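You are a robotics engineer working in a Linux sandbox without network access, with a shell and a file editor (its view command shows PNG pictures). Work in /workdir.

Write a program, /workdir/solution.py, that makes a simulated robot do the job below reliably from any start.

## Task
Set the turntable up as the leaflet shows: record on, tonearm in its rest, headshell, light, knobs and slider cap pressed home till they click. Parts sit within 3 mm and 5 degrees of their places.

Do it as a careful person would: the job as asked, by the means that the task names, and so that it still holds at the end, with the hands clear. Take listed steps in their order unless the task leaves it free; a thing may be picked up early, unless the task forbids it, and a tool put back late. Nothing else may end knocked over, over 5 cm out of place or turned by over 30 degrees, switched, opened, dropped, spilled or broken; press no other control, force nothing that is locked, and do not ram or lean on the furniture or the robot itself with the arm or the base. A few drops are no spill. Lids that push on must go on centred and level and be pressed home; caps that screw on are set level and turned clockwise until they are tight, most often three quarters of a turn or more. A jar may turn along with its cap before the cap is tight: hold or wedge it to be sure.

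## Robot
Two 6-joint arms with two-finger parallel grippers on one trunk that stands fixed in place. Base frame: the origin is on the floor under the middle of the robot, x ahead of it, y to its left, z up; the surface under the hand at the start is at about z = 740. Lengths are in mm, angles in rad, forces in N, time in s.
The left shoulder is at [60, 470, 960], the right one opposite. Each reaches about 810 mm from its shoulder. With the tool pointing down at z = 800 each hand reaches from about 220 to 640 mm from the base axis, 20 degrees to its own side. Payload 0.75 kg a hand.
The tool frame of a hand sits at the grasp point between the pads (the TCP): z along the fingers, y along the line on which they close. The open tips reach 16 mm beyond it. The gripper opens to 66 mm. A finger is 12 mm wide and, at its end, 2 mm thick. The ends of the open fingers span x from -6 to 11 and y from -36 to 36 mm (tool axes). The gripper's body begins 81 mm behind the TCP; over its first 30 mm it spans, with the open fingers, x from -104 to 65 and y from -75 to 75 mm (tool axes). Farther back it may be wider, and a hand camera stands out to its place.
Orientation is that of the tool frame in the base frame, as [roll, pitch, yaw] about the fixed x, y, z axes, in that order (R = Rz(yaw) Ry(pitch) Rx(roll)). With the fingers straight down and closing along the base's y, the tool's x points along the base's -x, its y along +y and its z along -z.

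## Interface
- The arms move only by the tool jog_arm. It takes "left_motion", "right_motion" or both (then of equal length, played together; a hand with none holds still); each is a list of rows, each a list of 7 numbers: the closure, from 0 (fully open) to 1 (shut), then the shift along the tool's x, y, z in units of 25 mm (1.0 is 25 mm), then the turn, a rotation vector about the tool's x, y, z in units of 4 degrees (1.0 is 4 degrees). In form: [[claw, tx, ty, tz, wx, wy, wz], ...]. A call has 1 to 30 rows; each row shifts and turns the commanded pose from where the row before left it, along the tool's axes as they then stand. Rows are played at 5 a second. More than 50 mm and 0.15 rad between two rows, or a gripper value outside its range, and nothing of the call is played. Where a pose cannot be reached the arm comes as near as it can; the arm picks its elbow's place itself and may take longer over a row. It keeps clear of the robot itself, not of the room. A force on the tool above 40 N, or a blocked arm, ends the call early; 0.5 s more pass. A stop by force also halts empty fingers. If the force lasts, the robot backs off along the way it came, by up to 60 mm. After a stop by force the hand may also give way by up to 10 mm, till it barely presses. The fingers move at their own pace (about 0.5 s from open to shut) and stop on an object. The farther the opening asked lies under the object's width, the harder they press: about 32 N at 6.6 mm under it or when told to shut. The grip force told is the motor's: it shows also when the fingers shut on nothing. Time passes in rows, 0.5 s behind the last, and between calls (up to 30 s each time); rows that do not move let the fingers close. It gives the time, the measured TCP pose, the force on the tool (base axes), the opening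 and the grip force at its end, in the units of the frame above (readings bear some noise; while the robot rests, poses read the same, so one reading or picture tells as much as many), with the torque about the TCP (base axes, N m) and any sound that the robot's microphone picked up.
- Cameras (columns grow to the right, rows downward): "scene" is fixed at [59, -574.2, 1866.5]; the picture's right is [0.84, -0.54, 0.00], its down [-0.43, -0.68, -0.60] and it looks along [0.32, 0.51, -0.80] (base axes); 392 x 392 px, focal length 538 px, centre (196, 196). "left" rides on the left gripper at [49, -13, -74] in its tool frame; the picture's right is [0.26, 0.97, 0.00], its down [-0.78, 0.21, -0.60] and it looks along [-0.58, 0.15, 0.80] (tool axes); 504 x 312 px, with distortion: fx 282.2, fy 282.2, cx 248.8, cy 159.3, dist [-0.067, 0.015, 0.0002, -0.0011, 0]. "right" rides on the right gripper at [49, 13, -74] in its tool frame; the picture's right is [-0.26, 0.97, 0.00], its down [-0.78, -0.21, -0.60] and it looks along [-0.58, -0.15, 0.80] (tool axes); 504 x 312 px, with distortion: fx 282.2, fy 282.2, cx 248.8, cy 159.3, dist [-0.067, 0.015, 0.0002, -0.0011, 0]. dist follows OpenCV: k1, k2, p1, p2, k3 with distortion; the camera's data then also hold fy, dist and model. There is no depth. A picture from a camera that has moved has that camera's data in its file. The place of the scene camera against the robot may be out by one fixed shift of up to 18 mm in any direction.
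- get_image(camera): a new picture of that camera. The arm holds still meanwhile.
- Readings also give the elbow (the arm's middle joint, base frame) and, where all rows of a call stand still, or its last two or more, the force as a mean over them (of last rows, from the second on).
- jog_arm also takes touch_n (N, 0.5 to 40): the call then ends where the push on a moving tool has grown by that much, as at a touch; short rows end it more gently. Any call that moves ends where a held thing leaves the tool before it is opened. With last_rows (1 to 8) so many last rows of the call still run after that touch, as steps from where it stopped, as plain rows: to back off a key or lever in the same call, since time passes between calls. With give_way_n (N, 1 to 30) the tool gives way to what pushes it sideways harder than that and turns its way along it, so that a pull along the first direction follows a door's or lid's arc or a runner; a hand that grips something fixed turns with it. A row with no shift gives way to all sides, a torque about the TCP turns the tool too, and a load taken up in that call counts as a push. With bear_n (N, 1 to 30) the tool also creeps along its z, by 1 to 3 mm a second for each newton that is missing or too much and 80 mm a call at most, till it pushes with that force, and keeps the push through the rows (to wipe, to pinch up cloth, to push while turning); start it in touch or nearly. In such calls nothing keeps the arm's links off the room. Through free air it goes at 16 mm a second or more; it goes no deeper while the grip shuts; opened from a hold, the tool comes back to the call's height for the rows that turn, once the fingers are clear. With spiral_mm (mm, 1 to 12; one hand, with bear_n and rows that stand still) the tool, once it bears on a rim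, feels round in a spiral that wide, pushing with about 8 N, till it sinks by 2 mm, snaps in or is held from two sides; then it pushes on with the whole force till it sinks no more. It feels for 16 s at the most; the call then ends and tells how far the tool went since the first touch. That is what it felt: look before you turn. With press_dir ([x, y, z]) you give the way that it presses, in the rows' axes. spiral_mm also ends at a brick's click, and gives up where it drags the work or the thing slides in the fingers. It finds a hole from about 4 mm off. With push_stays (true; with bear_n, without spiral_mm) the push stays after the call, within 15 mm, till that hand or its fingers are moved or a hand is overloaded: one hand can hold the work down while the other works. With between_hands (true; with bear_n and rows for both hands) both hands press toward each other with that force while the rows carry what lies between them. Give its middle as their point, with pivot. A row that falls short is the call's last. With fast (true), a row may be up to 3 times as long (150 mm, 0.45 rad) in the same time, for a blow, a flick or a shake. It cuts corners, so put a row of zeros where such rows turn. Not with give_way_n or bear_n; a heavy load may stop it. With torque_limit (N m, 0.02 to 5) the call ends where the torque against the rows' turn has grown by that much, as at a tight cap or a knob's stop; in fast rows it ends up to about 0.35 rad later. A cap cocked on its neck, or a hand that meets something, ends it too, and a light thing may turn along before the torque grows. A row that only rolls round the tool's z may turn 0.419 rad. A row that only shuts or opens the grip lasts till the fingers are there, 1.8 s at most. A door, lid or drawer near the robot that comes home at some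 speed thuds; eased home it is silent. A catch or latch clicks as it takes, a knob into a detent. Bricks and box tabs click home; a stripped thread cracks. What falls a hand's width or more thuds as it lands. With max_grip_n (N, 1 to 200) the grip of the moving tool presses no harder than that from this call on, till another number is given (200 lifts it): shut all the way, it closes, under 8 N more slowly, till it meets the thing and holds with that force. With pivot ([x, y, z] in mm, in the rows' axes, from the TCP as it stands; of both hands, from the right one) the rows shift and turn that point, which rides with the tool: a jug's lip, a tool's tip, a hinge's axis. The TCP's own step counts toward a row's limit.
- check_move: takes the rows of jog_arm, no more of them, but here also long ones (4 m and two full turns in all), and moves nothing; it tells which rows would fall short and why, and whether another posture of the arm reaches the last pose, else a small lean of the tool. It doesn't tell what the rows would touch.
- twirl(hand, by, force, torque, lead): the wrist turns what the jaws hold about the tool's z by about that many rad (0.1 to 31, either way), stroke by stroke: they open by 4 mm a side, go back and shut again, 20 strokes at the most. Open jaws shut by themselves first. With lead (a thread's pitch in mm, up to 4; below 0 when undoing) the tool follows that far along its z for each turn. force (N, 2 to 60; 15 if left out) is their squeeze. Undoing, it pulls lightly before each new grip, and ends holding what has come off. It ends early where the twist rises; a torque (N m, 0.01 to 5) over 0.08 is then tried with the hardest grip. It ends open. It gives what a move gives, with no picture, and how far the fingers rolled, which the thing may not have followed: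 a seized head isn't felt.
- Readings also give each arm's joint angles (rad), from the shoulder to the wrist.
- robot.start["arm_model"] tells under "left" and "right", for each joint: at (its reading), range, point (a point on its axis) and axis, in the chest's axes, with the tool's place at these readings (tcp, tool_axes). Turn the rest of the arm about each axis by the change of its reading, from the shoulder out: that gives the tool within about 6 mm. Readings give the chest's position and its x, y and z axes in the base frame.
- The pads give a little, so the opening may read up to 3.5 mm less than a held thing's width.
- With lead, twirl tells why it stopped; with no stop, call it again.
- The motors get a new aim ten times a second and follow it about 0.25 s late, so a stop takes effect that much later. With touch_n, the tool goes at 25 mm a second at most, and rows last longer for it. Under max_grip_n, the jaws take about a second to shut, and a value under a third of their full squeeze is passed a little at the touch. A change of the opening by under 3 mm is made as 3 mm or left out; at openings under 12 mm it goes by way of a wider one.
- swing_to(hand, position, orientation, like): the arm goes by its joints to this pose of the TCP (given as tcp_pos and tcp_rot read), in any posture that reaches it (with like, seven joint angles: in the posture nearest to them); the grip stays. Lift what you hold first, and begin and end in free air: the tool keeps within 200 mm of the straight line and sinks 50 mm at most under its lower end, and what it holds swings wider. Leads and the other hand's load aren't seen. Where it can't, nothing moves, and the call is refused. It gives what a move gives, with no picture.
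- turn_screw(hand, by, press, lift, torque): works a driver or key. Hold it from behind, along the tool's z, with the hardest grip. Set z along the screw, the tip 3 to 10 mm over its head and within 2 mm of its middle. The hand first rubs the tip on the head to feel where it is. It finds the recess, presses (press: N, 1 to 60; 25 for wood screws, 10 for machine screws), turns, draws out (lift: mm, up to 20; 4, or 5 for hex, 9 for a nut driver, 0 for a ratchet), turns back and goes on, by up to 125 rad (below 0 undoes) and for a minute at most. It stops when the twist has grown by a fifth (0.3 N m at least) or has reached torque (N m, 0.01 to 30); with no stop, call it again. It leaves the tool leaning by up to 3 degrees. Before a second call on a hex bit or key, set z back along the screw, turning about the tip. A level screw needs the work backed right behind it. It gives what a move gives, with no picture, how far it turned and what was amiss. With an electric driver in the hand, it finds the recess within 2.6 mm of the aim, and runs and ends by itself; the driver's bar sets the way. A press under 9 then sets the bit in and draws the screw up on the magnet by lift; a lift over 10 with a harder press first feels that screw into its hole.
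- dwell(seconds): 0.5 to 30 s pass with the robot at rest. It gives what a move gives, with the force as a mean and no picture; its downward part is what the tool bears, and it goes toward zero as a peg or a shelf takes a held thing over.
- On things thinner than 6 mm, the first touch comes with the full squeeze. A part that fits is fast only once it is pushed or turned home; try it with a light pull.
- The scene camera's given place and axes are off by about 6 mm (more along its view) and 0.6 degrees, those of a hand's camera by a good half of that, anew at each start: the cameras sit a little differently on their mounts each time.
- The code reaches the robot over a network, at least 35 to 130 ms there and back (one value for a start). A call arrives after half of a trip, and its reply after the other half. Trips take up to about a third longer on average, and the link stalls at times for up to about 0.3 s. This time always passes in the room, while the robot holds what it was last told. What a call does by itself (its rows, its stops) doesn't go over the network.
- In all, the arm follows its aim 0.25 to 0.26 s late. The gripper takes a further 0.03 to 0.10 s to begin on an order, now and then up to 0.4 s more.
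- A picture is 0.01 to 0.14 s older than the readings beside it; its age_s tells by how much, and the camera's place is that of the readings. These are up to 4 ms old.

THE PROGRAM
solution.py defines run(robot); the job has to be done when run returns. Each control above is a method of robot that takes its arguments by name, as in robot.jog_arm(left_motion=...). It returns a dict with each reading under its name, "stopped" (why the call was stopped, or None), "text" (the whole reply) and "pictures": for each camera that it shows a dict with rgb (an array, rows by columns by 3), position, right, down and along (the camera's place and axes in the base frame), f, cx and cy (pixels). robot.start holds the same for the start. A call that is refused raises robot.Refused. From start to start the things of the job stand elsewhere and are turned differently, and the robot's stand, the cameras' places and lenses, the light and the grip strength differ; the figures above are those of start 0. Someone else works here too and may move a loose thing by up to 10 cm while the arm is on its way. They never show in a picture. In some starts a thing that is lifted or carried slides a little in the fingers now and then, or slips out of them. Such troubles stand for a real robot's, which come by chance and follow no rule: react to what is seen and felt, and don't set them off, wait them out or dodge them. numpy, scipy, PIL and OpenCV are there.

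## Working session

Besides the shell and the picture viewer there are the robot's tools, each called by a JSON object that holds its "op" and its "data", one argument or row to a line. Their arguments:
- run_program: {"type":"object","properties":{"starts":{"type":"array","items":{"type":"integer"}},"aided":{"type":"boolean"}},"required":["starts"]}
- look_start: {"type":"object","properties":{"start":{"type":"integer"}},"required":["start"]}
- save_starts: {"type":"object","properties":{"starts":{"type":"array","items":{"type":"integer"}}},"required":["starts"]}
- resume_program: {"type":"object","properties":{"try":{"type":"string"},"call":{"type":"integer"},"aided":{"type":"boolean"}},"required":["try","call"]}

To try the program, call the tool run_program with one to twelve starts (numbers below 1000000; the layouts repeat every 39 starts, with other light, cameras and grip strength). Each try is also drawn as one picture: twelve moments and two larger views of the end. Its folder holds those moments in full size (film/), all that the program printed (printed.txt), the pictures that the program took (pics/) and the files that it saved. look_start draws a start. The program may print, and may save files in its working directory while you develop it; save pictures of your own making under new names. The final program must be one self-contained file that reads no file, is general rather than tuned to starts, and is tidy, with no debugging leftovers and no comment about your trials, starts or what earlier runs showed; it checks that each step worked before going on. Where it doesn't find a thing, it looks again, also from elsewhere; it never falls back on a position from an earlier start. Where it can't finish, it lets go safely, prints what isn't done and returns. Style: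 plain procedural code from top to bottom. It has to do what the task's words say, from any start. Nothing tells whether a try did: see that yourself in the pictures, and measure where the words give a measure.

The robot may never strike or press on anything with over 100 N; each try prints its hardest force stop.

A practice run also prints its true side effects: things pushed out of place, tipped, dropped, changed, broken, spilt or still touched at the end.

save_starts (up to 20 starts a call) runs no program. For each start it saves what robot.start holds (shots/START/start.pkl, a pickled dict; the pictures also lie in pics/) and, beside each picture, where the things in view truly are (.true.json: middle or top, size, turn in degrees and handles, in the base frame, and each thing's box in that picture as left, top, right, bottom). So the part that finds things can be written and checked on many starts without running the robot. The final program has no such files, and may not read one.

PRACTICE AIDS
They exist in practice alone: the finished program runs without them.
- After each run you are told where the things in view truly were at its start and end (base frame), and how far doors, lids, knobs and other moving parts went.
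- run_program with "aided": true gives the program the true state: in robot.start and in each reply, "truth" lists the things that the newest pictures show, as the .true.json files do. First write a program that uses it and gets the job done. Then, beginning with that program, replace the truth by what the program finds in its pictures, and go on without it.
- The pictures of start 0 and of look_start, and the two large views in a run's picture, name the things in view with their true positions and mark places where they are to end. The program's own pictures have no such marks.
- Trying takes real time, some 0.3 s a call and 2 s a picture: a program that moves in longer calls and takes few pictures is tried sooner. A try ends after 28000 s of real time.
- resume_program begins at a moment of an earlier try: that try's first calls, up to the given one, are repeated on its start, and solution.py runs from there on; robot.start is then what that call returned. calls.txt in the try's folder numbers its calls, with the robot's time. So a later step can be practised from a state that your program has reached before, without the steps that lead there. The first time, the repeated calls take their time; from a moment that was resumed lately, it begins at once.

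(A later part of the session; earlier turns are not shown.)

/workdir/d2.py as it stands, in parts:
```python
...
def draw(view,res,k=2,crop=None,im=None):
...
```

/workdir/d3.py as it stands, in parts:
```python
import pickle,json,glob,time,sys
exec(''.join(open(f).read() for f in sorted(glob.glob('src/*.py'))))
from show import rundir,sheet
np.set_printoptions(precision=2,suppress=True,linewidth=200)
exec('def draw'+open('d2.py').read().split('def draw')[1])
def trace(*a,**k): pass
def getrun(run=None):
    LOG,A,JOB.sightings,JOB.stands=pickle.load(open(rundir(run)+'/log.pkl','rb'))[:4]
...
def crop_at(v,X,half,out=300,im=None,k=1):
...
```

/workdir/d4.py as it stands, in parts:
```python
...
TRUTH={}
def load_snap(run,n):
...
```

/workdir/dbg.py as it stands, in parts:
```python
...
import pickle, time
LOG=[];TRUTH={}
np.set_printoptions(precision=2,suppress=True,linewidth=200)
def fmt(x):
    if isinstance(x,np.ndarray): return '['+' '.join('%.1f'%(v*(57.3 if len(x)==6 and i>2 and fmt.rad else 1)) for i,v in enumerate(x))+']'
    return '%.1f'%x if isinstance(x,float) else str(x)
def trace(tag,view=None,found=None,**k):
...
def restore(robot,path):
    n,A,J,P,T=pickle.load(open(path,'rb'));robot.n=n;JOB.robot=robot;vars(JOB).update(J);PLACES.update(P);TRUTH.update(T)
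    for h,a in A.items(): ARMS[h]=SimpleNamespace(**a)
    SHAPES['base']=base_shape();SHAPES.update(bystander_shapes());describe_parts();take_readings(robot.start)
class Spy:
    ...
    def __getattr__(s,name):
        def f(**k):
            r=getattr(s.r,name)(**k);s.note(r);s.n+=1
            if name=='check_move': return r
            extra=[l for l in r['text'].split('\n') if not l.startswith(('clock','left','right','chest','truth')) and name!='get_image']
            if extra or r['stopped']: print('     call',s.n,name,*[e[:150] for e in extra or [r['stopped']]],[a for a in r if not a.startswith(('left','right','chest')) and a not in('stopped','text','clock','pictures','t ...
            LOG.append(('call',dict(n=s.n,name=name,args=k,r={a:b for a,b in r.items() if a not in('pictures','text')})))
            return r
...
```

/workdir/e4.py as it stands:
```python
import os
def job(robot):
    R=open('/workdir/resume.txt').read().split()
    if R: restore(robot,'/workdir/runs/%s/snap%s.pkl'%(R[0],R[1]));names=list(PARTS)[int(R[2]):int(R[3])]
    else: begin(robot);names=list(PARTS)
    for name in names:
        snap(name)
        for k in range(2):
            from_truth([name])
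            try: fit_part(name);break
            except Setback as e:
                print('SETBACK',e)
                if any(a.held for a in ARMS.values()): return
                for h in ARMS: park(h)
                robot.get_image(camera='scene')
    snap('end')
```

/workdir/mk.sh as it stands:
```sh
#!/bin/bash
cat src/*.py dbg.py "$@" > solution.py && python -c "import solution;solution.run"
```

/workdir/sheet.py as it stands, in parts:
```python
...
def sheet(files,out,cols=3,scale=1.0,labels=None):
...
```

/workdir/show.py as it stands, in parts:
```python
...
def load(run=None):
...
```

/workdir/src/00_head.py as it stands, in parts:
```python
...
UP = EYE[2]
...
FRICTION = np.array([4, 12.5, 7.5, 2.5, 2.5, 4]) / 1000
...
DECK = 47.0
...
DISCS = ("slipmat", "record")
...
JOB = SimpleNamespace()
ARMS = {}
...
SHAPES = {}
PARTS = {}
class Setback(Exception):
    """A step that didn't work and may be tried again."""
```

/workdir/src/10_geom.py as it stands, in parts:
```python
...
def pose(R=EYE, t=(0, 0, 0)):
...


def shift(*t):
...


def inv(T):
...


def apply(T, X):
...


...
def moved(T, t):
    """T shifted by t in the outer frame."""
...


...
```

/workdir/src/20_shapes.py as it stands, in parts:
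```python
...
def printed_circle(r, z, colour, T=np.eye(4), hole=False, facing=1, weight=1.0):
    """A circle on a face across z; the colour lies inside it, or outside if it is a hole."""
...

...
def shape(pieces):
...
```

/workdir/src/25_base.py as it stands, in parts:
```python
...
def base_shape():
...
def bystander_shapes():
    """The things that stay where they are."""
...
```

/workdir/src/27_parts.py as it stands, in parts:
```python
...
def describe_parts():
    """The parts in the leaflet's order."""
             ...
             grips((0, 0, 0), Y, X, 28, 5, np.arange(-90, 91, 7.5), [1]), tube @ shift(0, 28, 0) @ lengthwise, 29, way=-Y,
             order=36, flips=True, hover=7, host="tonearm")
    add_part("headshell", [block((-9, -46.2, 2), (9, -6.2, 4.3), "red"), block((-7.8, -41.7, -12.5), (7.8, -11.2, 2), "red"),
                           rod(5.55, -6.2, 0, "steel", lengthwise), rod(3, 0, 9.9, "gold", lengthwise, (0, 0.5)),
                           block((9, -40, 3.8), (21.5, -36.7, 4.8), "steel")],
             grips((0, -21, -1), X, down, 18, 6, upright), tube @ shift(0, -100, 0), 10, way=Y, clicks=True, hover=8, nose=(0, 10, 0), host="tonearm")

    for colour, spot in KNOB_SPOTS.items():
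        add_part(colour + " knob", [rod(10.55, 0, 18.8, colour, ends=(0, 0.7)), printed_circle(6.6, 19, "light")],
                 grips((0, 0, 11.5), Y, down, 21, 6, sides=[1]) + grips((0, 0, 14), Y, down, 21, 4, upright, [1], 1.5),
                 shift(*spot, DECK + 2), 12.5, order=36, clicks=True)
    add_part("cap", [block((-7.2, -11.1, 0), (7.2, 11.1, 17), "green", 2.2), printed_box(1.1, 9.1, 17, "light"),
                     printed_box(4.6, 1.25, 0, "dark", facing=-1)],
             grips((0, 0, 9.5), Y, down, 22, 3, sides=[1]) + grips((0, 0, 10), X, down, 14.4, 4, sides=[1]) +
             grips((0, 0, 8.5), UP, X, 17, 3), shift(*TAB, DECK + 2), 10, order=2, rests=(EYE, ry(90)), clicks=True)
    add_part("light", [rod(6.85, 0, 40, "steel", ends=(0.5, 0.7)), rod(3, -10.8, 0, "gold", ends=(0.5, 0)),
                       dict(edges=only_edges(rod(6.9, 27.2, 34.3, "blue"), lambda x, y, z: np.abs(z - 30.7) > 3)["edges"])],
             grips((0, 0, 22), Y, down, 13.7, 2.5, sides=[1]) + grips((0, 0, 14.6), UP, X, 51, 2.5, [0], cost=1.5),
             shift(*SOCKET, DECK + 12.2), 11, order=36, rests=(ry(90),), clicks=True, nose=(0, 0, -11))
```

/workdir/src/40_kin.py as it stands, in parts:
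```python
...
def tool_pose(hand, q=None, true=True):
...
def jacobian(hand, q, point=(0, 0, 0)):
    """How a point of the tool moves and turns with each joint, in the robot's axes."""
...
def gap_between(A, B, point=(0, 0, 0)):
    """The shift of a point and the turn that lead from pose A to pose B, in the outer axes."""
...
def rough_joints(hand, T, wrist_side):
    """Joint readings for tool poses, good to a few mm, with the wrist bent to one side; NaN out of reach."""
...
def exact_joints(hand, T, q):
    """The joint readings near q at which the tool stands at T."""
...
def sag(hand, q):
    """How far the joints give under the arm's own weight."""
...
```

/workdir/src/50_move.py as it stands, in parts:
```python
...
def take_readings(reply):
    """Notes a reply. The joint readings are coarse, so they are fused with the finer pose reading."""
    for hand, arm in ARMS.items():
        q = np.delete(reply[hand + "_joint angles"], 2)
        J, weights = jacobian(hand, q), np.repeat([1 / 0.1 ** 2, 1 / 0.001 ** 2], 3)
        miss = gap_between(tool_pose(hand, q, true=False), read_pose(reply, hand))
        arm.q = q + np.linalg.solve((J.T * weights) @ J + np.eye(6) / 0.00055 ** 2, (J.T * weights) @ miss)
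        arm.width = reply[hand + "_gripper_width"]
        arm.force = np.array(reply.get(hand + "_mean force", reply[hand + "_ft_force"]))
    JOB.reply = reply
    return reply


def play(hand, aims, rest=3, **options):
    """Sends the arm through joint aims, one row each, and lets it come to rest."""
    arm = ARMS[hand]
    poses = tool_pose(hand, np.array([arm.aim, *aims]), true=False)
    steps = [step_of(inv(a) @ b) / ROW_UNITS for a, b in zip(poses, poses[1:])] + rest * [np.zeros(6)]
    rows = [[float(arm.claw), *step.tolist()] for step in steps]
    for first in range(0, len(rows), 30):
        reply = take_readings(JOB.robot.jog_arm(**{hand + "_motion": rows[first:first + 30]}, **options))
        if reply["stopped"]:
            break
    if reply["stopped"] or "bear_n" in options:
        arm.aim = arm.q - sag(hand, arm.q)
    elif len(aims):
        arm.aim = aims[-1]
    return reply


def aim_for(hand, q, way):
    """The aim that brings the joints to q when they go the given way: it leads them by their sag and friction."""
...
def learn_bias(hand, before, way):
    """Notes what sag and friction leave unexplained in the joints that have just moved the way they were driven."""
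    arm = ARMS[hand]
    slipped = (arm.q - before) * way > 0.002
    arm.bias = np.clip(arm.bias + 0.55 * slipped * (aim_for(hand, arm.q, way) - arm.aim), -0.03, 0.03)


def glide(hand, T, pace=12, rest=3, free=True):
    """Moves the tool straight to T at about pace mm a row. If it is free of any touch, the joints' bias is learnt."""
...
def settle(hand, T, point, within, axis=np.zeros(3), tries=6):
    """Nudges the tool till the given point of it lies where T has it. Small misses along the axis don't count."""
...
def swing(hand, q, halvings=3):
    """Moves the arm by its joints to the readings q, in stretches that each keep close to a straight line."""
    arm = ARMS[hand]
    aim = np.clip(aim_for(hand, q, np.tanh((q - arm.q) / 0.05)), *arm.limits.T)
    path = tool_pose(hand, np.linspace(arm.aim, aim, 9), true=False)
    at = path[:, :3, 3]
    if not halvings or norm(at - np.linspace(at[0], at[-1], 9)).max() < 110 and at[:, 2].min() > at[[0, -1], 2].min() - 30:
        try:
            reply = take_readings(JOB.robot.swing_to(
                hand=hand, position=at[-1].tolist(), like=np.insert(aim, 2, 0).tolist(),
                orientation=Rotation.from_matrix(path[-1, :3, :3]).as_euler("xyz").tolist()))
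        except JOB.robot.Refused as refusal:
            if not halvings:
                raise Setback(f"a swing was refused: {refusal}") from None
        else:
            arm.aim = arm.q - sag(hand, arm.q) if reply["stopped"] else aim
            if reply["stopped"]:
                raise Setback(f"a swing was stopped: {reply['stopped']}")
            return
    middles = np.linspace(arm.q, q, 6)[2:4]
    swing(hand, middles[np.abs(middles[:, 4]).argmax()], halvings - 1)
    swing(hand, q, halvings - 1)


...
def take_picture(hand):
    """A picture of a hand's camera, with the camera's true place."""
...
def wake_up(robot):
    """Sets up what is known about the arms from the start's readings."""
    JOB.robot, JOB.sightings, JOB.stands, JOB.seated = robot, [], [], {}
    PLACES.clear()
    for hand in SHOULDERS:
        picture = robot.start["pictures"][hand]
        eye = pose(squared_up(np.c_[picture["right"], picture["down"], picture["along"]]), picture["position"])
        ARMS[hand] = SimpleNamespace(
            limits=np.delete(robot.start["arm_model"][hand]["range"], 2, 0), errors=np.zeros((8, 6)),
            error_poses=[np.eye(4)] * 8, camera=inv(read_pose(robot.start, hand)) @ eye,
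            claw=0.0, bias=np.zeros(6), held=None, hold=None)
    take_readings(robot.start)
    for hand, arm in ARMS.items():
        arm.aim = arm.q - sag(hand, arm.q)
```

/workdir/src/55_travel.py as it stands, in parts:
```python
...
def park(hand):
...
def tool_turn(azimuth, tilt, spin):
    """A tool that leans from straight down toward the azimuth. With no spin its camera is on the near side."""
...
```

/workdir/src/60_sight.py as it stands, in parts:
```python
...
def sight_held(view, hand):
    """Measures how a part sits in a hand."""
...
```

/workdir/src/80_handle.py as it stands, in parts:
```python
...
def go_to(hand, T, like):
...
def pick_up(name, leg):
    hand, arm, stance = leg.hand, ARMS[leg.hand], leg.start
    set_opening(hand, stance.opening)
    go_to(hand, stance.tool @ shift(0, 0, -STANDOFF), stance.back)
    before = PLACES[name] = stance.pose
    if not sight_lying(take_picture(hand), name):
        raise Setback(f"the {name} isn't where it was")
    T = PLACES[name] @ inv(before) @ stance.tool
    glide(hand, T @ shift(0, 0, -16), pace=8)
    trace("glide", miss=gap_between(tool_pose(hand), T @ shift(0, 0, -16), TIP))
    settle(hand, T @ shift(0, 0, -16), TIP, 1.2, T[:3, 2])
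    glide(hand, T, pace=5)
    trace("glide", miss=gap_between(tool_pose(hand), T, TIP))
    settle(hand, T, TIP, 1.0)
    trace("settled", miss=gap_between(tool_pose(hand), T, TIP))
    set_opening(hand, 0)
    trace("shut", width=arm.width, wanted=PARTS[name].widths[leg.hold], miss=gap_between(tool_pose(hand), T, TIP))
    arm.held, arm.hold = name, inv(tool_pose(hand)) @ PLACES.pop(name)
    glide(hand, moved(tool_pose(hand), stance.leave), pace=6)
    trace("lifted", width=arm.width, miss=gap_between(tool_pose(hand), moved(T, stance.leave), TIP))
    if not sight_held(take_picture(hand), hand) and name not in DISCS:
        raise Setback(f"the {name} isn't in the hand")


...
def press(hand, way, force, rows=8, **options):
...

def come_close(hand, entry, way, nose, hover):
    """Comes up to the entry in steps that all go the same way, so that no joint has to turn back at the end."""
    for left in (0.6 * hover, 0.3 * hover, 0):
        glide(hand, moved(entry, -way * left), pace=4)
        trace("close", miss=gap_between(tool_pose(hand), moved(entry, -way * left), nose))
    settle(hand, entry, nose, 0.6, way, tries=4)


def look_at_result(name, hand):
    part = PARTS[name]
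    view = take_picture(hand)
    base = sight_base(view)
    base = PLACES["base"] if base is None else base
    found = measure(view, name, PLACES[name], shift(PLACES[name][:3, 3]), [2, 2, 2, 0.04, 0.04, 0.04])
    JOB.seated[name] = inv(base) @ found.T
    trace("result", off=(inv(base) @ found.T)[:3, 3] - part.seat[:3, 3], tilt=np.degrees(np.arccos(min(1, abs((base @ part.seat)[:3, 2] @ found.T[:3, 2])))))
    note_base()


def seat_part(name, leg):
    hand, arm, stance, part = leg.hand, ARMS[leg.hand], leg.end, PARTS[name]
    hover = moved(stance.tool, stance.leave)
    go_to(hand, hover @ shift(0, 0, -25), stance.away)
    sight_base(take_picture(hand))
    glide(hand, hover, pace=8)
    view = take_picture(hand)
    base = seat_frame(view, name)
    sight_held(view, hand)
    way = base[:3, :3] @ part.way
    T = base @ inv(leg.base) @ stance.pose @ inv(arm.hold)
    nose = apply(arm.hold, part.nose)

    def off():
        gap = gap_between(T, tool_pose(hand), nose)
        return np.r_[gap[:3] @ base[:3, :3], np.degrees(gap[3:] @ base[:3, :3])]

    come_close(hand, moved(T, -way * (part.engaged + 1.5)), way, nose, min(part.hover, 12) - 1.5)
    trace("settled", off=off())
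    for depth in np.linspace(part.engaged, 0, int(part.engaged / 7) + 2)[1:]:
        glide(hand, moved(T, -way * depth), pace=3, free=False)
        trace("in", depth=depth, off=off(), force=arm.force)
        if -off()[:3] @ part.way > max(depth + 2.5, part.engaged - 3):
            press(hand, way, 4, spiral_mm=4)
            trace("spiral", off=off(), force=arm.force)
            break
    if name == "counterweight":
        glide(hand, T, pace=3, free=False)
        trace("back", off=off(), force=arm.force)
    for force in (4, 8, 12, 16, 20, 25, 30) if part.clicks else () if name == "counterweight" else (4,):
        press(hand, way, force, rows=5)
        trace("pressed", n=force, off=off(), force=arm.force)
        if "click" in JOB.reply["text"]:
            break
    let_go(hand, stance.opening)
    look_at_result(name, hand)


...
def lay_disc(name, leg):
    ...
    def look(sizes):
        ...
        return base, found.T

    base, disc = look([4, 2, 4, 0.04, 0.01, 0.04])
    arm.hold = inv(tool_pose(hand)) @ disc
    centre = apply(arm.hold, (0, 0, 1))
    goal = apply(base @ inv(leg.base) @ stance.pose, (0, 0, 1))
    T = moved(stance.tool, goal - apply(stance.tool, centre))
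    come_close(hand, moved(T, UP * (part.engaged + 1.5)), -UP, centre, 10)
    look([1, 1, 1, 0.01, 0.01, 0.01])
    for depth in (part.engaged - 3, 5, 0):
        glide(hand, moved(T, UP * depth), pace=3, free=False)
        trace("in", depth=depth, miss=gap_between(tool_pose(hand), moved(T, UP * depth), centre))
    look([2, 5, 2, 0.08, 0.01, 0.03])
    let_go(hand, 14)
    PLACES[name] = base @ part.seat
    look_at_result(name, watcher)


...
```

View /workdir/v/a.png

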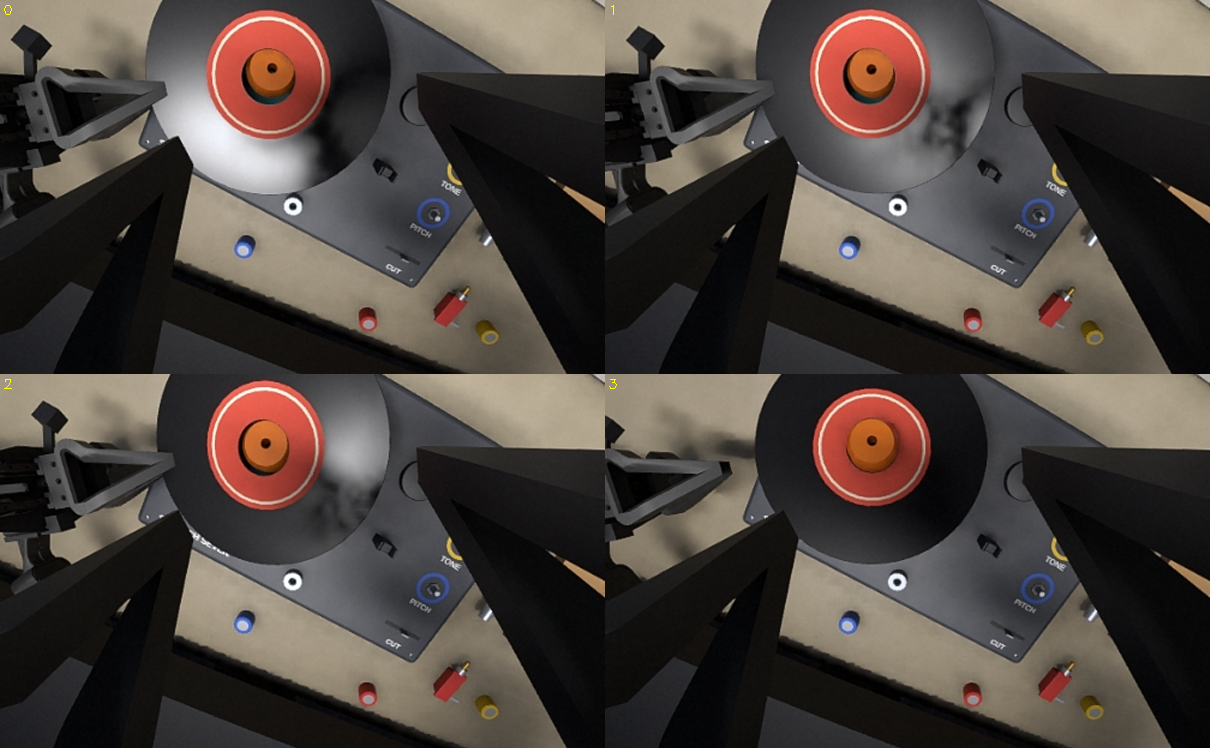

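```bash
cd /workdir && python - <<'E'
s=open('dbg.py').read()
if '_play=play' not in s:
    s+='''_play=play
def play(hand,aims,rest=3,**o):
    arm=ARMS[hand];a,q=arm.aim.copy(),arm.q.copy();r=_play(hand,aims,rest,**o)
    LOG.append(('play',dict(n=JOB.robot.n,hand=hand,a0=a,q0=q,a1=arm.aim.copy(),q1=arm.q.copy(),rows=len(aims),o=o,bias=arm.bias.copy(),force=arm.force)));return r
'''
open('dbg.py','w').write(s)
E
cat > e6.py <<'E'
def job(robot):
    restore(robot,'/workdir/runs/016_start34/snap46.pkl')
    park('left');hand='right';arm=ARMS[hand]
    T=pose(tool_turn(50,10,0),[420,-100,900]);go_to(hand,T,rough_joints(hand,T,1))
    for j in range(6):
        for stepsize in (0.001,):
            o=[]
            a=arm.aim.copy();a[j]+=2.5*FRICTION[j]+0.005;play(hand,[a],rest=3)
            for k in range(14):
                q=arm.q.copy();a=arm.aim.copy();a[j]+=stepsize;play(hand,[a],rest=2);o.append((arm.q-q)[j]*1e3)
            print(j,'fwd',np.round(o,1));o=[]
            n=12;st=(2*FRICTION[j]+0.008)/n
            for k in range(n):
                q=arm.q.copy();a=arm.aim.copy();a[j]-=st;play(hand,[a],rest=2);o.append((arm.q-q)[j]*1e3)
            print(j,'back %.1f'%(st*1e3),np.round(o,1))
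E
./mk.sh aided.py e6.py
```

```text
(no output)
```

{"op": "resume_program", "data": {
  "try": "016_start34",
  "call": 46
}}

```text
start 34: the program ran to its end; ended at 253 s after 165 calls; force stops 0; side effects: none; picture: runs/023_start34/film.png
truly, at the start (base frame, mm): turntable base middle [409.0, 17.0, 780.0], turned -96.0 degrees; spindle hub middle [217.0, 132.0, 761.0], turned -94.0 degrees; platter middle [287.0, 290.0, 747.0], turned -83.0 degrees; slipmat middle [503.0, 296.0, 832.0], turned -94.0 degrees; single adapter middle [203.0, -48.0, 748.0], turned -88.0 degrees; vinyl record middle [561.0, 292.0, 835.0], turned -94.0 degrees; tonearm middle [429.0, -189.0, 753.0], turned -94.0 degrees; counterweight middle [371.0, -258.0, 770.0], turned -91.0 degrees; headshell middle [271.0, -198.0, 749.0], turned -97.0 degrees; target light middle [378.0, -329.0, 747.0], turned 121.0 degrees; yellow knob middle [252.0, -258.0, 749.0], turned 51.0 degrees; blue knob middle [238.0, 51.0, 749.0], turned 85.0 degrees; slider cap middle [565.0, -265.0, 747.0], turned -84.0 degrees; record rack middle [533.0, 294.0, 760.0], turned -94.0 degrees; parts block middle [396.0, -257.0, 750.0], turned -91.0 degrees; leaflet middle [712.0, -54.0, 873.0], turned -97.0 degrees
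truly, at the end (base frame, mm): turntable base middle [409.0, 17.0, 780.0], turned -96.0 degrees; spindle hub middle [217.0, 132.0, 761.0], turned -94.0 degrees; platter middle [287.0, 290.0, 747.0], turned -83.0 degrees; slipmat middle [503.0, 296.0, 832.0], turned -94.0 degrees; single adapter middle [203.0, -48.0, 748.0], turned -88.0 degrees; vinyl record middle [561.0, 292.0, 835.0], turned -94.0 degrees; tonearm middle [429.0, -189.0, 753.0], turned -94.0 degrees; counterweight middle [371.0, -258.0, 770.0], turned -91.0 degrees; target light middle [378.0, -329.0, 747.0], turned 121.0 degrees; blue knob middle [238.0, 51.0, 749.0], turned 85.0 degrees; slider cap middle [565.0, -265.0, 747.0], turned -84.0 degrees; parts block middle [396.0, -257.0, 750.0], turned -91.0 degrees; leaflet middle [712.0, -54.0, 873.0], turned -97.0 degrees; record rack middle [533.0, 294.0, 760.0], turned -94.0 degrees
0 fwd [0.3 0.2 0.2 1.  0.1 2.  2.  0.1 0.6 4.  0.7 3.  0.2 0.2]
0 back 1.3 [ 0.   0.1  0.1  0.  -0.1 -0.  -0.1 -0.8 -3.6 -0.7 -0.6 -0.4]
1 fwd [ 3.   0.4  0.3  3.8  0.2  0.7  0.1  0.3 -0.1  0.3  0.3  1.8  0.1  2.1]
1 back 2.8 [ 0.3 -0.5  0.1  0.5 -0.  -0.7 -0.4  0.8 -0.5 -0.4 -1.2 -0.3]
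2 fwd [ 0.8  0.4  0.2  0.1  0.1  1.4 -0.   0.9  1.2  0.2  1.5  2.9  0.7  9.1]
2 back 1.9 [ 0.1 -0.2 -0.1 -0.4 -4.3 -0.6 -2.3 -8.2 -1.6 -0.7 -0.2 -0.7]
3 fwd [-0.   0.  -0.2 -0.2  0.  -0.   0.4  0.   8.5  0.   0.  -0.   0.1 -0. ]
3 back 1.1 [ 0.   0.  -0.   0.   0.1 -0.   0.  -0.   0.  -1.9 -0.  -0.1]
4 fwd [ 1.9  0.1  0.4 10.3 -0.2  0.2 -0.1  0.1 -0.5  0.   0.1 -2.4  1.9 -0.1]
4 back 1.1 [ 1.9  2.2 -0.   1.7  0.1  1.9 -3.2 -0.   0.1  0.1 -5.9  0.1]
5 fwd [-0.   7.1  0.   1.6  0.   0.   0.  -0.   7.2  0.  -0.   0.2 -0.  -0. ]
5 back 1.3 [ 0.  -0.  -0.  -0.   0.2  0.  -0.  -3.2 -0.  -2.1 -0.   0. ]
```

```bash
cd /workdir && cat > t2.py <<'E'
from d4 import *
load_snap(16,46)
LOG=pickle.load(open('runs/023_start34/log.pkl','rb'))[0]
C={v['n']:v for t,v in LOG if t=='call'};P=[v for t,v in LOG if t=='play'][1:]
print(C[P[3]['n']]['r'].keys())
for j in range(6):
    X=[];Y=[]
    for p in P[27*j:27*j+27]:
        r=C[p['n']]['r'];f=np.array(r.get('right_mean force',r['right_ft_force']));J=jacobian('right',p['q1'])
        tau=J[:3].T@f/1000+J[3:].T@np.array(r['right_torque']);X.append((p['a1']-p['q1'])[j]*1e3);Y.append(tau[j])
    X=np.array(X);Y=np.array(Y);k=np.polyfit(X,Y,1);print(j,'mrad/Nm %.1f'%(1/k[0]),'res mrad',np.round((Y-np.polyval(k,X))/k[0],1));print('   lag',np.round(X,1))
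E
python t2.py
```

```text
dict_keys(['stopped', 'clock', 'left_tcp_pos', 'left_tcp_rot', 'left_ft_force', 'left_mean force', 'left_torque', 'left_gripper_width', 'left_grasp_force', 'left_joint angles', 'left_elbow', 'right_tcp_pos', 'right_tcp_rot', 'right_ft_force', 'right_mean force', 'right_torque', 'right_gripper_width', 'right_grasp_force', 'right_joint angles', 'right_elbow', "right joints allow a turn about the tool's z of", 'chest position', 'chest axes'])
0 mrad/Nm -21.0 res mrad [ 1.7  2.3  0.8 -2.2 -4.8 -3.6 -2.3 -2.2 -0.9  0.3  2.1  2.1  4.8  0.9  2.8  3.4  3.  -2.7  1.9  3.  -0.6 -1.  -0.4 -4.3 -3.6 -1.8  1.6]
   lag [ 4.5  5.2  6.   6.8  6.8  7.7  6.7  5.7  6.6  7.   4.   4.3  2.3  3.1  4.   2.6  1.2 -0.2 -1.5 -2.8 -4.1 -5.3 -5.8 -3.5 -4.1 -4.8 -5.8]
1 mrad/Nm -16.7 res mrad [ 12.1   8.2   6.2   4.5  -5.1  -4.5  -4.7   1.5   5.4   0.    7.4   5.5  -2.1  -4.2  -3.2  -0.8 -11.5  -5.4  -5.1  -6.1 -10.2 -10.8   6.7  -5.2  13.1   8.8  -0.5]
   lag [ -1.5  -3.5  -2.8  -2.1  -4.9  -4.   -3.8  -2.9  -2.2  -1.   -0.3   0.4  -0.4   0.5  -0.6  -3.6  -5.8  -8.7 -11.9 -14.6 -16.7 -19.1 -22.7 -24.9 -27.3 -28.9 -31.3]
2 mrad/Nm -4.5 res mrad [  4.7   3.7   2.4   1.2  -0.5  -7.   -2.2  -1.8  -0.1  -0.2  -1.    1.2   1.4   1.5  10.4   9.1   4.3   1.7  -1.2   0.9  -2.7  -3.1 -10.1  -1.8  -4.9  -3.6  -2.3]
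   lag [-13.4 -13.2 -12.6 -11.8 -10.9 -10.  -10.4  -9.3  -9.2  -9.4  -8.6  -9.1 -11.  -10.7 -18.8 -20.8 -22.5 -24.3 -25.8 -23.4 -24.8 -24.4 -18.1 -18.5 -19.7 -21.5 -22.7]
3 mrad/Nm -116.8 res mrad [ -1.4   2.5   5.4  -2.8   3.5   2.    2.5  -2.7  13.4   2.8 -11.4  -7.5  -5.2  -0.4  -1.7  -0.5  -9.4   0.9   3.4  -5.1   0.4   0.2   7.8   2.1   1.9  -5.9   5.4]
   lag [ 3.2  4.2  5.2  6.4  7.6  8.6  9.6 10.2 11.1  3.7  4.6  5.6  6.7  7.6  8.6  7.5  6.4  5.4  4.3  3.2  2.1  1.  -0.  -1.2 -0.3 -1.4 -2.4]
4 mrad/Nm -10.7 res mrad [ 0.4  1.8  0.7  3.   1.5  8.9  6.4  6.5  4.3  3.   0.3  0.1  4.7 -4.8 -5.6 -2.7 -6.9 -5.7 -9.1 -6.3 -5.2 -1.2  0.7 -0.2  1.   0.9  3.4]
   lag [10.2  9.3 10.3 10.9  1.5  2.7  3.6  4.6  5.6  7.1  8.1  9.  12.4 11.5 12.6  9.6  6.3  5.3  2.5  1.3 -1.6  0.5 -0.5 -1.7 -2.9  1.9  0.8]
5 mrad/Nm -92.3 res mrad [-2.5 -2.6  0.9  1.  -2.4  1.6 -0.9 -0.5 -5.5  3.5 -0.1  2.8 -0.2  4.8  0.5  4.8  5.6 -0.9 -1.9 -0.1  4.6  3.1 -6.4 -2.9 -4.9 -4.6  3.1]
   lag [ 6.4  7.4  1.3  2.3  1.6  2.6  3.6  4.6  5.6 -0.6  0.4  1.4  2.2  3.2  4.3  2.9  1.6  0.3 -1.  -2.6 -4.  -5.3 -3.4 -4.8 -3.9 -5.3 -6.6]
```

```bash
cd /workdir && python - <<'E'
s=open('src/80_handle.py').read()
a=s.index('def come_close(');b=s.index('def look_at_result')
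s=s[:a]+'''def come_close(hand, entry, way, nose, hover):
    """Comes up to the entry in steps that all go the same way, so that no joint has to turn back at the end."""
    for left in (0.5 * hover, 0):
        glide(hand, moved(entry, -way * left), pace=4)
    miss = settle(hand, entry, nose, 0.6, way, tries=10)
    trace("close", miss=gap_between(tool_pose(hand), entry, nose))


def wiggle(hand, T, nose, way, radius):
    """Keeps pushing toward T while the nose rubs to and fro across the hole, each time in a new direction."""
    q, steps = exact_joints(hand, T, ARMS[hand].q), np.arange(29)
    spots = radius * np.sin(steps * np.pi / 4)[:, None] * np.c_[np.cos(0.14 * steps), np.sin(0.14 * steps)]
    path = q + spots @ np.linalg.svd(way[None])[2][1:] @ np.linalg.pinv(jacobian(hand, q, nose))[:, :3].T
    play(hand, aim_for(hand, path[1:], np.tanh(np.diff(path, axis=0) / 0.0007)), rest=2)


def push_in(hand, T, nose, way, engaged, slack):
    """Slides a part onto its seat at T, a few mm at a time. It is there when no more than the slack is left."""
    def left():
        return gap_between(tool_pose(hand), T, nose)[:3] @ way

    reached, radii = engaged, [2, 2.8, 3.6]
    while reached > slack:
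        goal = max(reached - 6, 0)
        glide(hand, moved(T, -way * goal), pace=3, free=False)
        trace("in", goal=goal, left=left(), miss=gap_between(tool_pose(hand), moved(T, -way * goal), nose), force=ARMS[hand].force)
        while left() > max(goal + 2.2, slack):
            if not radii:
                return False
            wiggle(hand, moved(T, -way * goal), nose, way, radii.pop(0))
            trace("wiggle", left=left(), miss=gap_between(tool_pose(hand), moved(T, -way * goal), nose), force=ARMS[hand].force)
        reached = goal
    return True


'''+s[b:]
a=s.index('    trace("settled", off=off())');b=s.index('    if name == "counterweight":')
s=s[:a]+'''    if not push_in(hand, T, nose, way, part.engaged, 3.5 if part.clicks else 1.5):
        glide(hand, moved(T, -way * (part.engaged + part.hover)), pace=3, free=False)
        raise Setback("blocked")
'''+s[b:]
s=s.replace('''        if "click" in JOB.reply["text"]:
            break''','''        if "click" in JOB.reply["text"] or off()[:3] @ part.way > 9:
            break''')
a=s.index('    look([1, 1, 1, 0.01');b=s.index('    look([2, 5, 2')
s=s[:a]+'''    base, disc = look([1, 1, 1, 0.01, 0.01, 0.01])
    centre = apply(inv(tool_pose(hand)) @ disc, (0, 0, 1))
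    T = moved(stance.tool, apply(base @ inv(leg.base) @ stance.pose, (0, 0, 1)) - apply(stance.tool, centre))
    settle(hand, moved(T, UP * (part.engaged + 1.5)), centre, 0.6, UP, tries=10)
    if not push_in(hand, T, centre, -UP, part.engaged, 2.5):
        glide(hand, moved(T, UP * (part.engaged + part.hover)), pace=3, free=False)
        raise Setback("blocked")
'''+s[b:]
open('src/80_handle.py','w').write(s)
s=open('dbg.py').read()
if '_print' not in s:
    s=s.replace("LOG=[];TRUTH={}","LOG=[];TRUTH={}\n_print=print\ndef print(*a):\n    with open('log.txt','a') as f: _print(*a,file=f)")
    s=s.replace("if extra or r['stopped']: print(","extra=[l for l in extra if 'since the first touch' not in l]\n            if extra or r['stopped']: print(").replace(",[a for a in r if not a.startswith(('left','right','chest')) and a not in('stopped','text','clock','pictures','truth')] or '')",",{a:r[a] for a in r if not a.startswith(('left','right','chest','the ')) and a not in('stopped','text','clock','pictures','truth')} or '')")
open('dbg.py','w').write(s)
E
echo "016_start34 46 8 13" > resume.txt; ./mk.sh aided.py e4.py
cat > lg.sh <<'E'
#!/bin/bash
# lg.sh run [pattern]
d=$(ls -d runs/$(printf %03d ${1%%_*})_start*${2:-} | head -1); cat $d/log.txt | cut -c1-190
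E
chmod +x lg.sh
```

```text
(no output)
```

{"op": "resume_program", "data": {
  "try": "016_start34",
  "call": 46,
  "aided": true
}}

```text
start 34: the program ran to its end; ended at 130 s after 56 calls; force stops 0; side effects: sd yellow is still touched; picture: runs/024_start34/film.png
truly, at the start (base frame, mm): turntable base middle [409.0, 17.0, 780.0], turned -96.0 degrees; spindle hub middle [217.0, 132.0, 761.0], turned -94.0 degrees; platter middle [287.0, 290.0, 747.0], turned -83.0 degrees; slipmat middle [503.0, 296.0, 832.0], turned -94.0 degrees; single adapter middle [203.0, -48.0, 748.0], turned -88.0 degrees; vinyl record middle [561.0, 292.0, 835.0], turned -94.0 degrees; tonearm middle [429.0, -189.0, 753.0], turned -94.0 degrees; counterweight middle [371.0, -258.0, 770.0], turned -91.0 degrees; headshell middle [271.0, -198.0, 749.0], turned -97.0 degrees; target light middle [378.0, -329.0, 747.0], turned 121.0 degrees; yellow knob middle [252.0, -258.0, 749.0], turned 51.0 degrees; blue knob middle [238.0, 51.0, 749.0], turned 85.0 degrees; slider cap middle [565.0, -265.0, 747.0], turned -84.0 degrees; record rack middle [533.0, 294.0, 760.0], turned -94.0 degrees; parts block middle [396.0, -257.0, 750.0], turned -91.0 degrees; leaflet middle [712.0, -54.0, 873.0], turned -97.0 degrees
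truly, at the end (base frame, mm): turntable base middle [409.0, 17.0, 780.0], turned -96.0 degrees; spindle hub middle [217.0, 132.0, 761.0], turned -94.0 degrees; platter middle [287.0, 290.0, 747.0], turned -83.0 degrees; slipmat middle [503.0, 296.0, 832.0], turned -94.0 degrees; single adapter middle [203.0, -48.0, 748.0], turned -88.0 degrees; vinyl record middle [561.0, 292.0, 835.0], turned -94.0 degrees; tonearm middle [429.0, -189.0, 753.0], turned -94.0 degrees; counterweight middle [371.0, -258.0, 770.0], turned -91.0 degrees; target light middle [378.0, -329.0, 747.0], turned 121.0 degrees; red knob middle [468.0, -116.0, 797.0], turned -7.0 degrees; yellow knob middle [252.0, -258.0, 773.0], turned 51.0 degrees; blue knob middle [238.0, 51.0, 749.0], turned 85.0 degrees; slider cap middle [565.0, -265.0, 747.0], turned -84.0 degrees; parts block middle [396.0, -257.0, 750.0], turned -91.0 degrees
SNAP 46 red knob
  46   54 PLAN red knob 0.9 R15/15(cam below)
  52   62 red knob v0 support 1.00 count 142 surprise 2.0
  53   64 glide miss [0.5 1.9 0.8 0.2 0.1 0.2]
  55   68 glide miss [1.9 0.1 1.1 -0.0 -0.2 -0.1]
  57   70 settled miss [0.7 -0.6 0.0 -0.3 0.1 -0.2]
  58   71 shut width 19.7 wanted 21 miss [0.3 -1.2 0.1 -0.5 0.2 -0.2]
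  59   73 lifted width 19.7 miss [-0.2 -1.8 0.5 -0.5 0.2 -0.2]
  60   73 red knob v1 support 0.82 count 127 surprise 2.2
  60   73 hold change [0.1 -1.3 -0.5 -0.1 0.8 -0.0]
  60   73 PLAN red knob 0.4 R16/16(cam below)
  64   78 base v2 support 0.96 count 273 surprise 0.5
  66   80 base v3 support 0.95 count 239 surprise 0.2
  66   80 red knob v3 support 0.95 count 123 surprise 0.9
  66   80 hold change [0.3 -0.0 1.8 -0.1 0.6 -0.1]
  71   87 close miss [0.2 -0.2 1.1 -0.0 0.0 -0.4]
  72   89 in goal 6.5 left 7.7 miss [0.2 -0.4 -1.2 0.1 0.1 0.0] force [-0.1 0.4 2.5]
  73   91 in goal 0.5 left 1.8 miss [0.2 -0.3 -1.3 0.1 -0.1 -0.0] force [-1.6 -0.5 3.3]
  74   92 pressed n 4 off [-0.6 0.2 1.5 0.0 -0.0 0.0] force [-1.7 -0.3 6.2]
  75   94 pressed n 8 off [-0.7 0.4 1.3 0.1 0.0 -0.0] force [-3.1 -1.5 10.0]
  76   96 pressed n 12 off [-0.8 0.4 1.3 0.1 0.1 -0.0] force [-5.5 -3.7 13.7]
  77   97 pressed n 16 off [-1.0 0.5 1.1 0.1 0.1 -0.1] force [-6.8 -4.9 16.6]
     call 78 jog_arm heard: snap ['heard']
  78   99 pressed n 20 off [-2.6 1.6 -2.0 0.5 0.6 -0.2] force [-6.6 -4.2 18.4]
  79  100 pressed n 25 off [-5.1 3.0 -7.6 1.1 1.0 0.1] force [-6.6 -4.2 20.5]
  80  102 pressed n 30 off [-5.3 3.2 -7.8 1.1 1.1 0.1] force [-11.0 -9.2 31.3]
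  84  107 base v4 support 0.97 count 284 surprise 1.1
  84  107 red knob v4 support 0.73 count 128 surprise 4.4
  84  107 result off [-1.9 0.5 -0.3] tilt 1.7
SNAP 84 yellow knob
  84  107 PLAN yellow knob 0.6 R7/7(cam above)
  89  113 yellow knob v5 support 0.82 count 128 surprise 1.3
  90  115 glide miss [-1.4 -4.6 -10.4 -0.8 0.3 -0.2]
  96  123 glide miss [-0.5 0.4 -1.2 0.2 -0.1 0.2]
  99  127 settled miss [0.6 0.5 -0.1 0.1 -0.1 -0.1]
 100  128 shut width 19.4 wanted 21 miss [1.0 1.0 0.2 0.2 -0.2 0.1]
 101  130 lifted width 19.4 miss [1.0 0.9 -1.7 0.0 -0.1 -0.1]
 102  130 yellow knob v6 support 0.57 count 129 surprise 1.0
 102  130 yellow knob v6 support 0.57 count 129 surprise 0.6
SETBACK the yellow knob isn't in the hand
```

```bash
cd /workdir && ./lg.sh 24 | grep -v -E "glide|settled|lifted| base "
```

```text
cat: runs/024_start34/log.txt: No such file or directory
```

```bash
cd /workdir && python - <<'E'
s=open('dbg.py').read()
s=s.replace("LOG=[];TRUTH={}","LOG=[];TRUTH={}\n_print=print\ndef print(*a):\n    with open('log.txt','a') as f: _print(*a,file=f)")
s=s.replace("if extra or r['stopped']: print(","extra=[l for l in extra if 'since the first touch' not in l]\n            if extra or r['stopped']: print(").replace(",[a for a in r if not a.startswith(('left','right','chest')) and a not in('stopped','text','clock','pictures','truth')] or '')",",r.get('heard',''))")
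open('dbg.py','w').write(s)
E
cat > sv.py <<'E'
# sv.py run view:name ... -> crops with fits drawn
from d4 import *
run=sys.argv[1];V,C=getrun(run)
if not PARTS: SHAPES['base']=base_shape();SHAPES.update(bystander_shapes());describe_parts()
ims=[];lab=[]
for a in sys.argv[2:]:
    i,_,name=a.partition(':');v=V[int(i)]
    if not name:
        im=None
        for tag,f in v.get('fits',[]): im=draw(v,f,2,im=im)
        ims.append(cv2.resize(v['rgb'][:,:,::-1],None,fx=2,fy=2,interpolation=cv2.INTER_CUBIC) if im is None else im);lab.append(a);continue
    tag,f=[x for x in v['fits'] if x[0].startswith(name)][-1]
    X=apply(f['T'],SHAPES[tag]['middle']);half=max(25,1.4*SHAPES[tag]['radius']*v['f']/X[2])
    ims.append(crop_at(v,apply(v['T'],X),half,330,draw(v,f,4),4));lab.append(a)
big=ims[0].shape[1]>400
sheet(ims,'v/a.png',(2 if len(ims)>1 else 1) if big else min(4,len(ims)),0.65 if big and len(ims)>1 else 1,lab)
E
python sv.py 24 1:red 4:red 5:yel 6:yel
```

```text
(no output)
```

View /workdir/v/a.png

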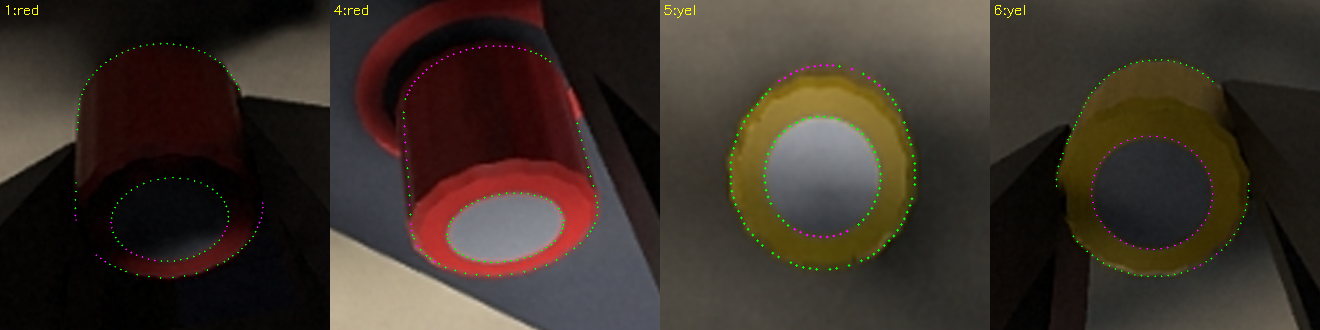

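```bash
cd /workdir && python - <<'E'
s=open('src/27_parts.py').read()
s=s.replace('printed_circle(6.6, 19, "light")','printed_circle(6.6, 19, colour, hole=True)').replace("shift(*spot, DECK + 2), 12.5","shift(*spot, DECK + 1), 13.5")
open('src/27_parts.py','w').write(s)
s=open('src/50_move.py').read()
s=s.replace("    JOB.reply = reply\n","    JOB.reply = reply\n    JOB.snaps += \"snap\" in str(reply.get(\"heard\"))\n")
s=s.replace("JOB.robot, JOB.sightings, JOB.stands, JOB.seated = robot, [], [], {}","JOB.robot, JOB.sightings, JOB.stands, JOB.seated, JOB.snaps = robot, [], [], {}, 0")
s=s.replace("""    if reply["stopped"] or "bear_n" in options:
        arm.aim = arm.q - sag(hand, arm.q)
""","""    if reply["stopped"] or "bear_n" in options:
        arm.aim, arm.aim_is_sure = arm.q - sag(hand, arm.q), False
""")
s=s.replace("    slipped = (arm.q - before) * way > 0.002\n","    slipped = ((arm.q - before) * way > 0.002) & arm.aim_is_sure\n")
s=s.replace("""            arm.aim = arm.q - sag(hand, arm.q) if reply["stopped"] else aim
            if reply["stopped"]:
""","""            arm.aim, arm.aim_is_sure = aim, not reply["stopped"]
            if reply["stopped"]:
                arm.aim = arm.q - sag(hand, arm.q)
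""")
s=s.replace("held=None, hold=None)","aim_is_sure=False, held=None, hold=None)")
open('src/50_move.py','w').write(s)
s=open('src/80_handle.py').read()
s=s.replace("    if not push_in(hand, T, nose","    snaps = JOB.snaps\n    if not push_in(hand, T, nose")
s=s.replace('''        press(hand, way, force, rows=5)
''','''        if JOB.snaps > snaps or off()[:3] @ part.way > 6:
            break
        press(hand, way, force, rows=5)
''').replace('''        if "click" in JOB.reply["text"] or off()[:3] @ part.way > 9:
            break
''','').replace("(4, 8, 12, 16, 20, 25, 30)","(6, 9, 12, 15, 18, 21, 25, 30)")
s=s.replace('''    if not sight_held(take_picture(hand), hand) and name not in DISCS:
        raise Setback(f"the {name} isn't in the hand")''','''    sight_held(take_picture(hand), hand)''')
open('src/80_handle.py','w').write(s)
s=open('dbg.py').read()
s=s.replace("for h,a in A.items(): ARMS[h]=SimpleNamespace(**a)\n","for h,a in A.items(): ARMS[h]=SimpleNamespace(**{'aim_is_sure':True,**a})\n    JOB.snaps=0\n")
open('dbg.py','w').write(s)
E
echo "016_start34 46 5 13" > resume.txt; ./mk.sh aided.py e4.py
```

```text
(no output)
```

{"op": "resume_program", "data": {
  "try": "016_start34",
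  "call": 46,
  "aided": true
}}

```text
start 34: the program ran to its end; ended at 117 s after 35 calls; force stops 0; side effects: sd arm is still touched; picture: runs/025_start34/film.png
truly, at the start (base frame, mm): turntable base middle [409.0, 17.0, 780.0], turned -96.0 degrees; spindle hub middle [217.0, 132.0, 761.0], turned -94.0 degrees; platter middle [287.0, 290.0, 747.0], turned -83.0 degrees; slipmat middle [503.0, 296.0, 832.0], turned -94.0 degrees; single adapter middle [203.0, -48.0, 748.0], turned -88.0 degrees; vinyl record middle [561.0, 292.0, 835.0], turned -94.0 degrees; tonearm middle [429.0, -189.0, 753.0], turned -94.0 degrees; counterweight middle [371.0, -258.0, 770.0], turned -91.0 degrees; headshell middle [271.0, -198.0, 749.0], turned -97.0 degrees; target light middle [378.0, -329.0, 747.0], turned 121.0 degrees; yellow knob middle [252.0, -258.0, 749.0], turned 51.0 degrees; blue knob middle [238.0, 51.0, 749.0], turned 85.0 degrees; slider cap middle [565.0, -265.0, 747.0], turned -84.0 degrees; record rack middle [533.0, 294.0, 760.0], turned -94.0 degrees; parts block middle [396.0, -257.0, 750.0], turned -91.0 degrees; leaflet middle [712.0, -54.0, 873.0], turned -97.0 degrees
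truly, at the end (base frame, mm): turntable base middle [409.0, 17.0, 780.0], turned -96.0 degrees; spindle hub middle [217.0, 132.0, 761.0], turned -94.0 degrees; platter middle [287.0, 290.0, 747.0], turned -83.0 degrees; slipmat middle [503.0, 296.0, 832.0], turned -94.0 degrees; single adapter middle [203.0, -48.0, 748.0], turned -88.0 degrees; vinyl record middle [561.0, 292.0, 835.0], turned -94.0 degrees; tonearm middle [428.0, -43.0, 840.0], turned -96.0 degrees; counterweight middle [371.0, -258.0, 770.0], turned -91.0 degrees; target light middle [378.0, -329.0, 747.0], turned 121.0 degrees; yellow knob middle [252.0, -258.0, 749.0], turned 51.0 degrees; blue knob middle [238.0, 51.0, 749.0], turned 85.0 degrees; slider cap middle [565.0, -265.0, 747.0], turned -84.0 degrees; parts block middle [396.0, -257.0, 750.0], turned -91.0 degrees; leaflet middle [712.0, -54.0, 873.0], turned -97.0 degrees; record rack middle [533.0, 294.0, 760.0], turned -94.0 degrees
```

```bash
cd /workdir && ./lg.sh 25 | grep -v -E "glide|settled|lifted| base |shut|hold ch"
```

```text
SNAP 46 tonearm
  46   54 PLAN tonearm 1.8 R15/15(cam above)
  51   61 tonearm v0 support 0.86 count 264 surprise 1.2
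  57   70 tonearm v1 support 0.86 count 190 surprise 1.1
  57   70 PLAN tonearm 0.5 R17/17(cam above)
  63   76 tonearm v3 support 0.72 count 187 surprise 0.6
  75   91 close miss [-0.8 0.4 -0.3 -0.2 0.1 0.3]
  76   93 in goal 9 left 14.4 miss [-2.7 -0.2 -5.4 -0.3 0.7 0.0] force [0.4 0.9 3.9]
  77  100 wiggle left 14.3 miss [-2.6 -0.1 -5.3 -0.6 0.7 0.0] force [-1.5 -2.1 3.1]
  78  106 wiggle left 8.9 miss [-0.7 -0.5 0.1 -0.2 0.2 0.1] force [-1.1 -2.2 -1.1]
  79  108 in goal 3 left 6.7 miss [-1.0 -0.9 -3.7 -0.5 0.4 0.1] force [-1.7 -1.8 3.0]
  80  115 wiggle left 5.6 miss [-1.0 -0.9 -2.6 -0.5 0.5 0.2] force [-5.3 -8.0 0.8]
SETBACK blocked
```

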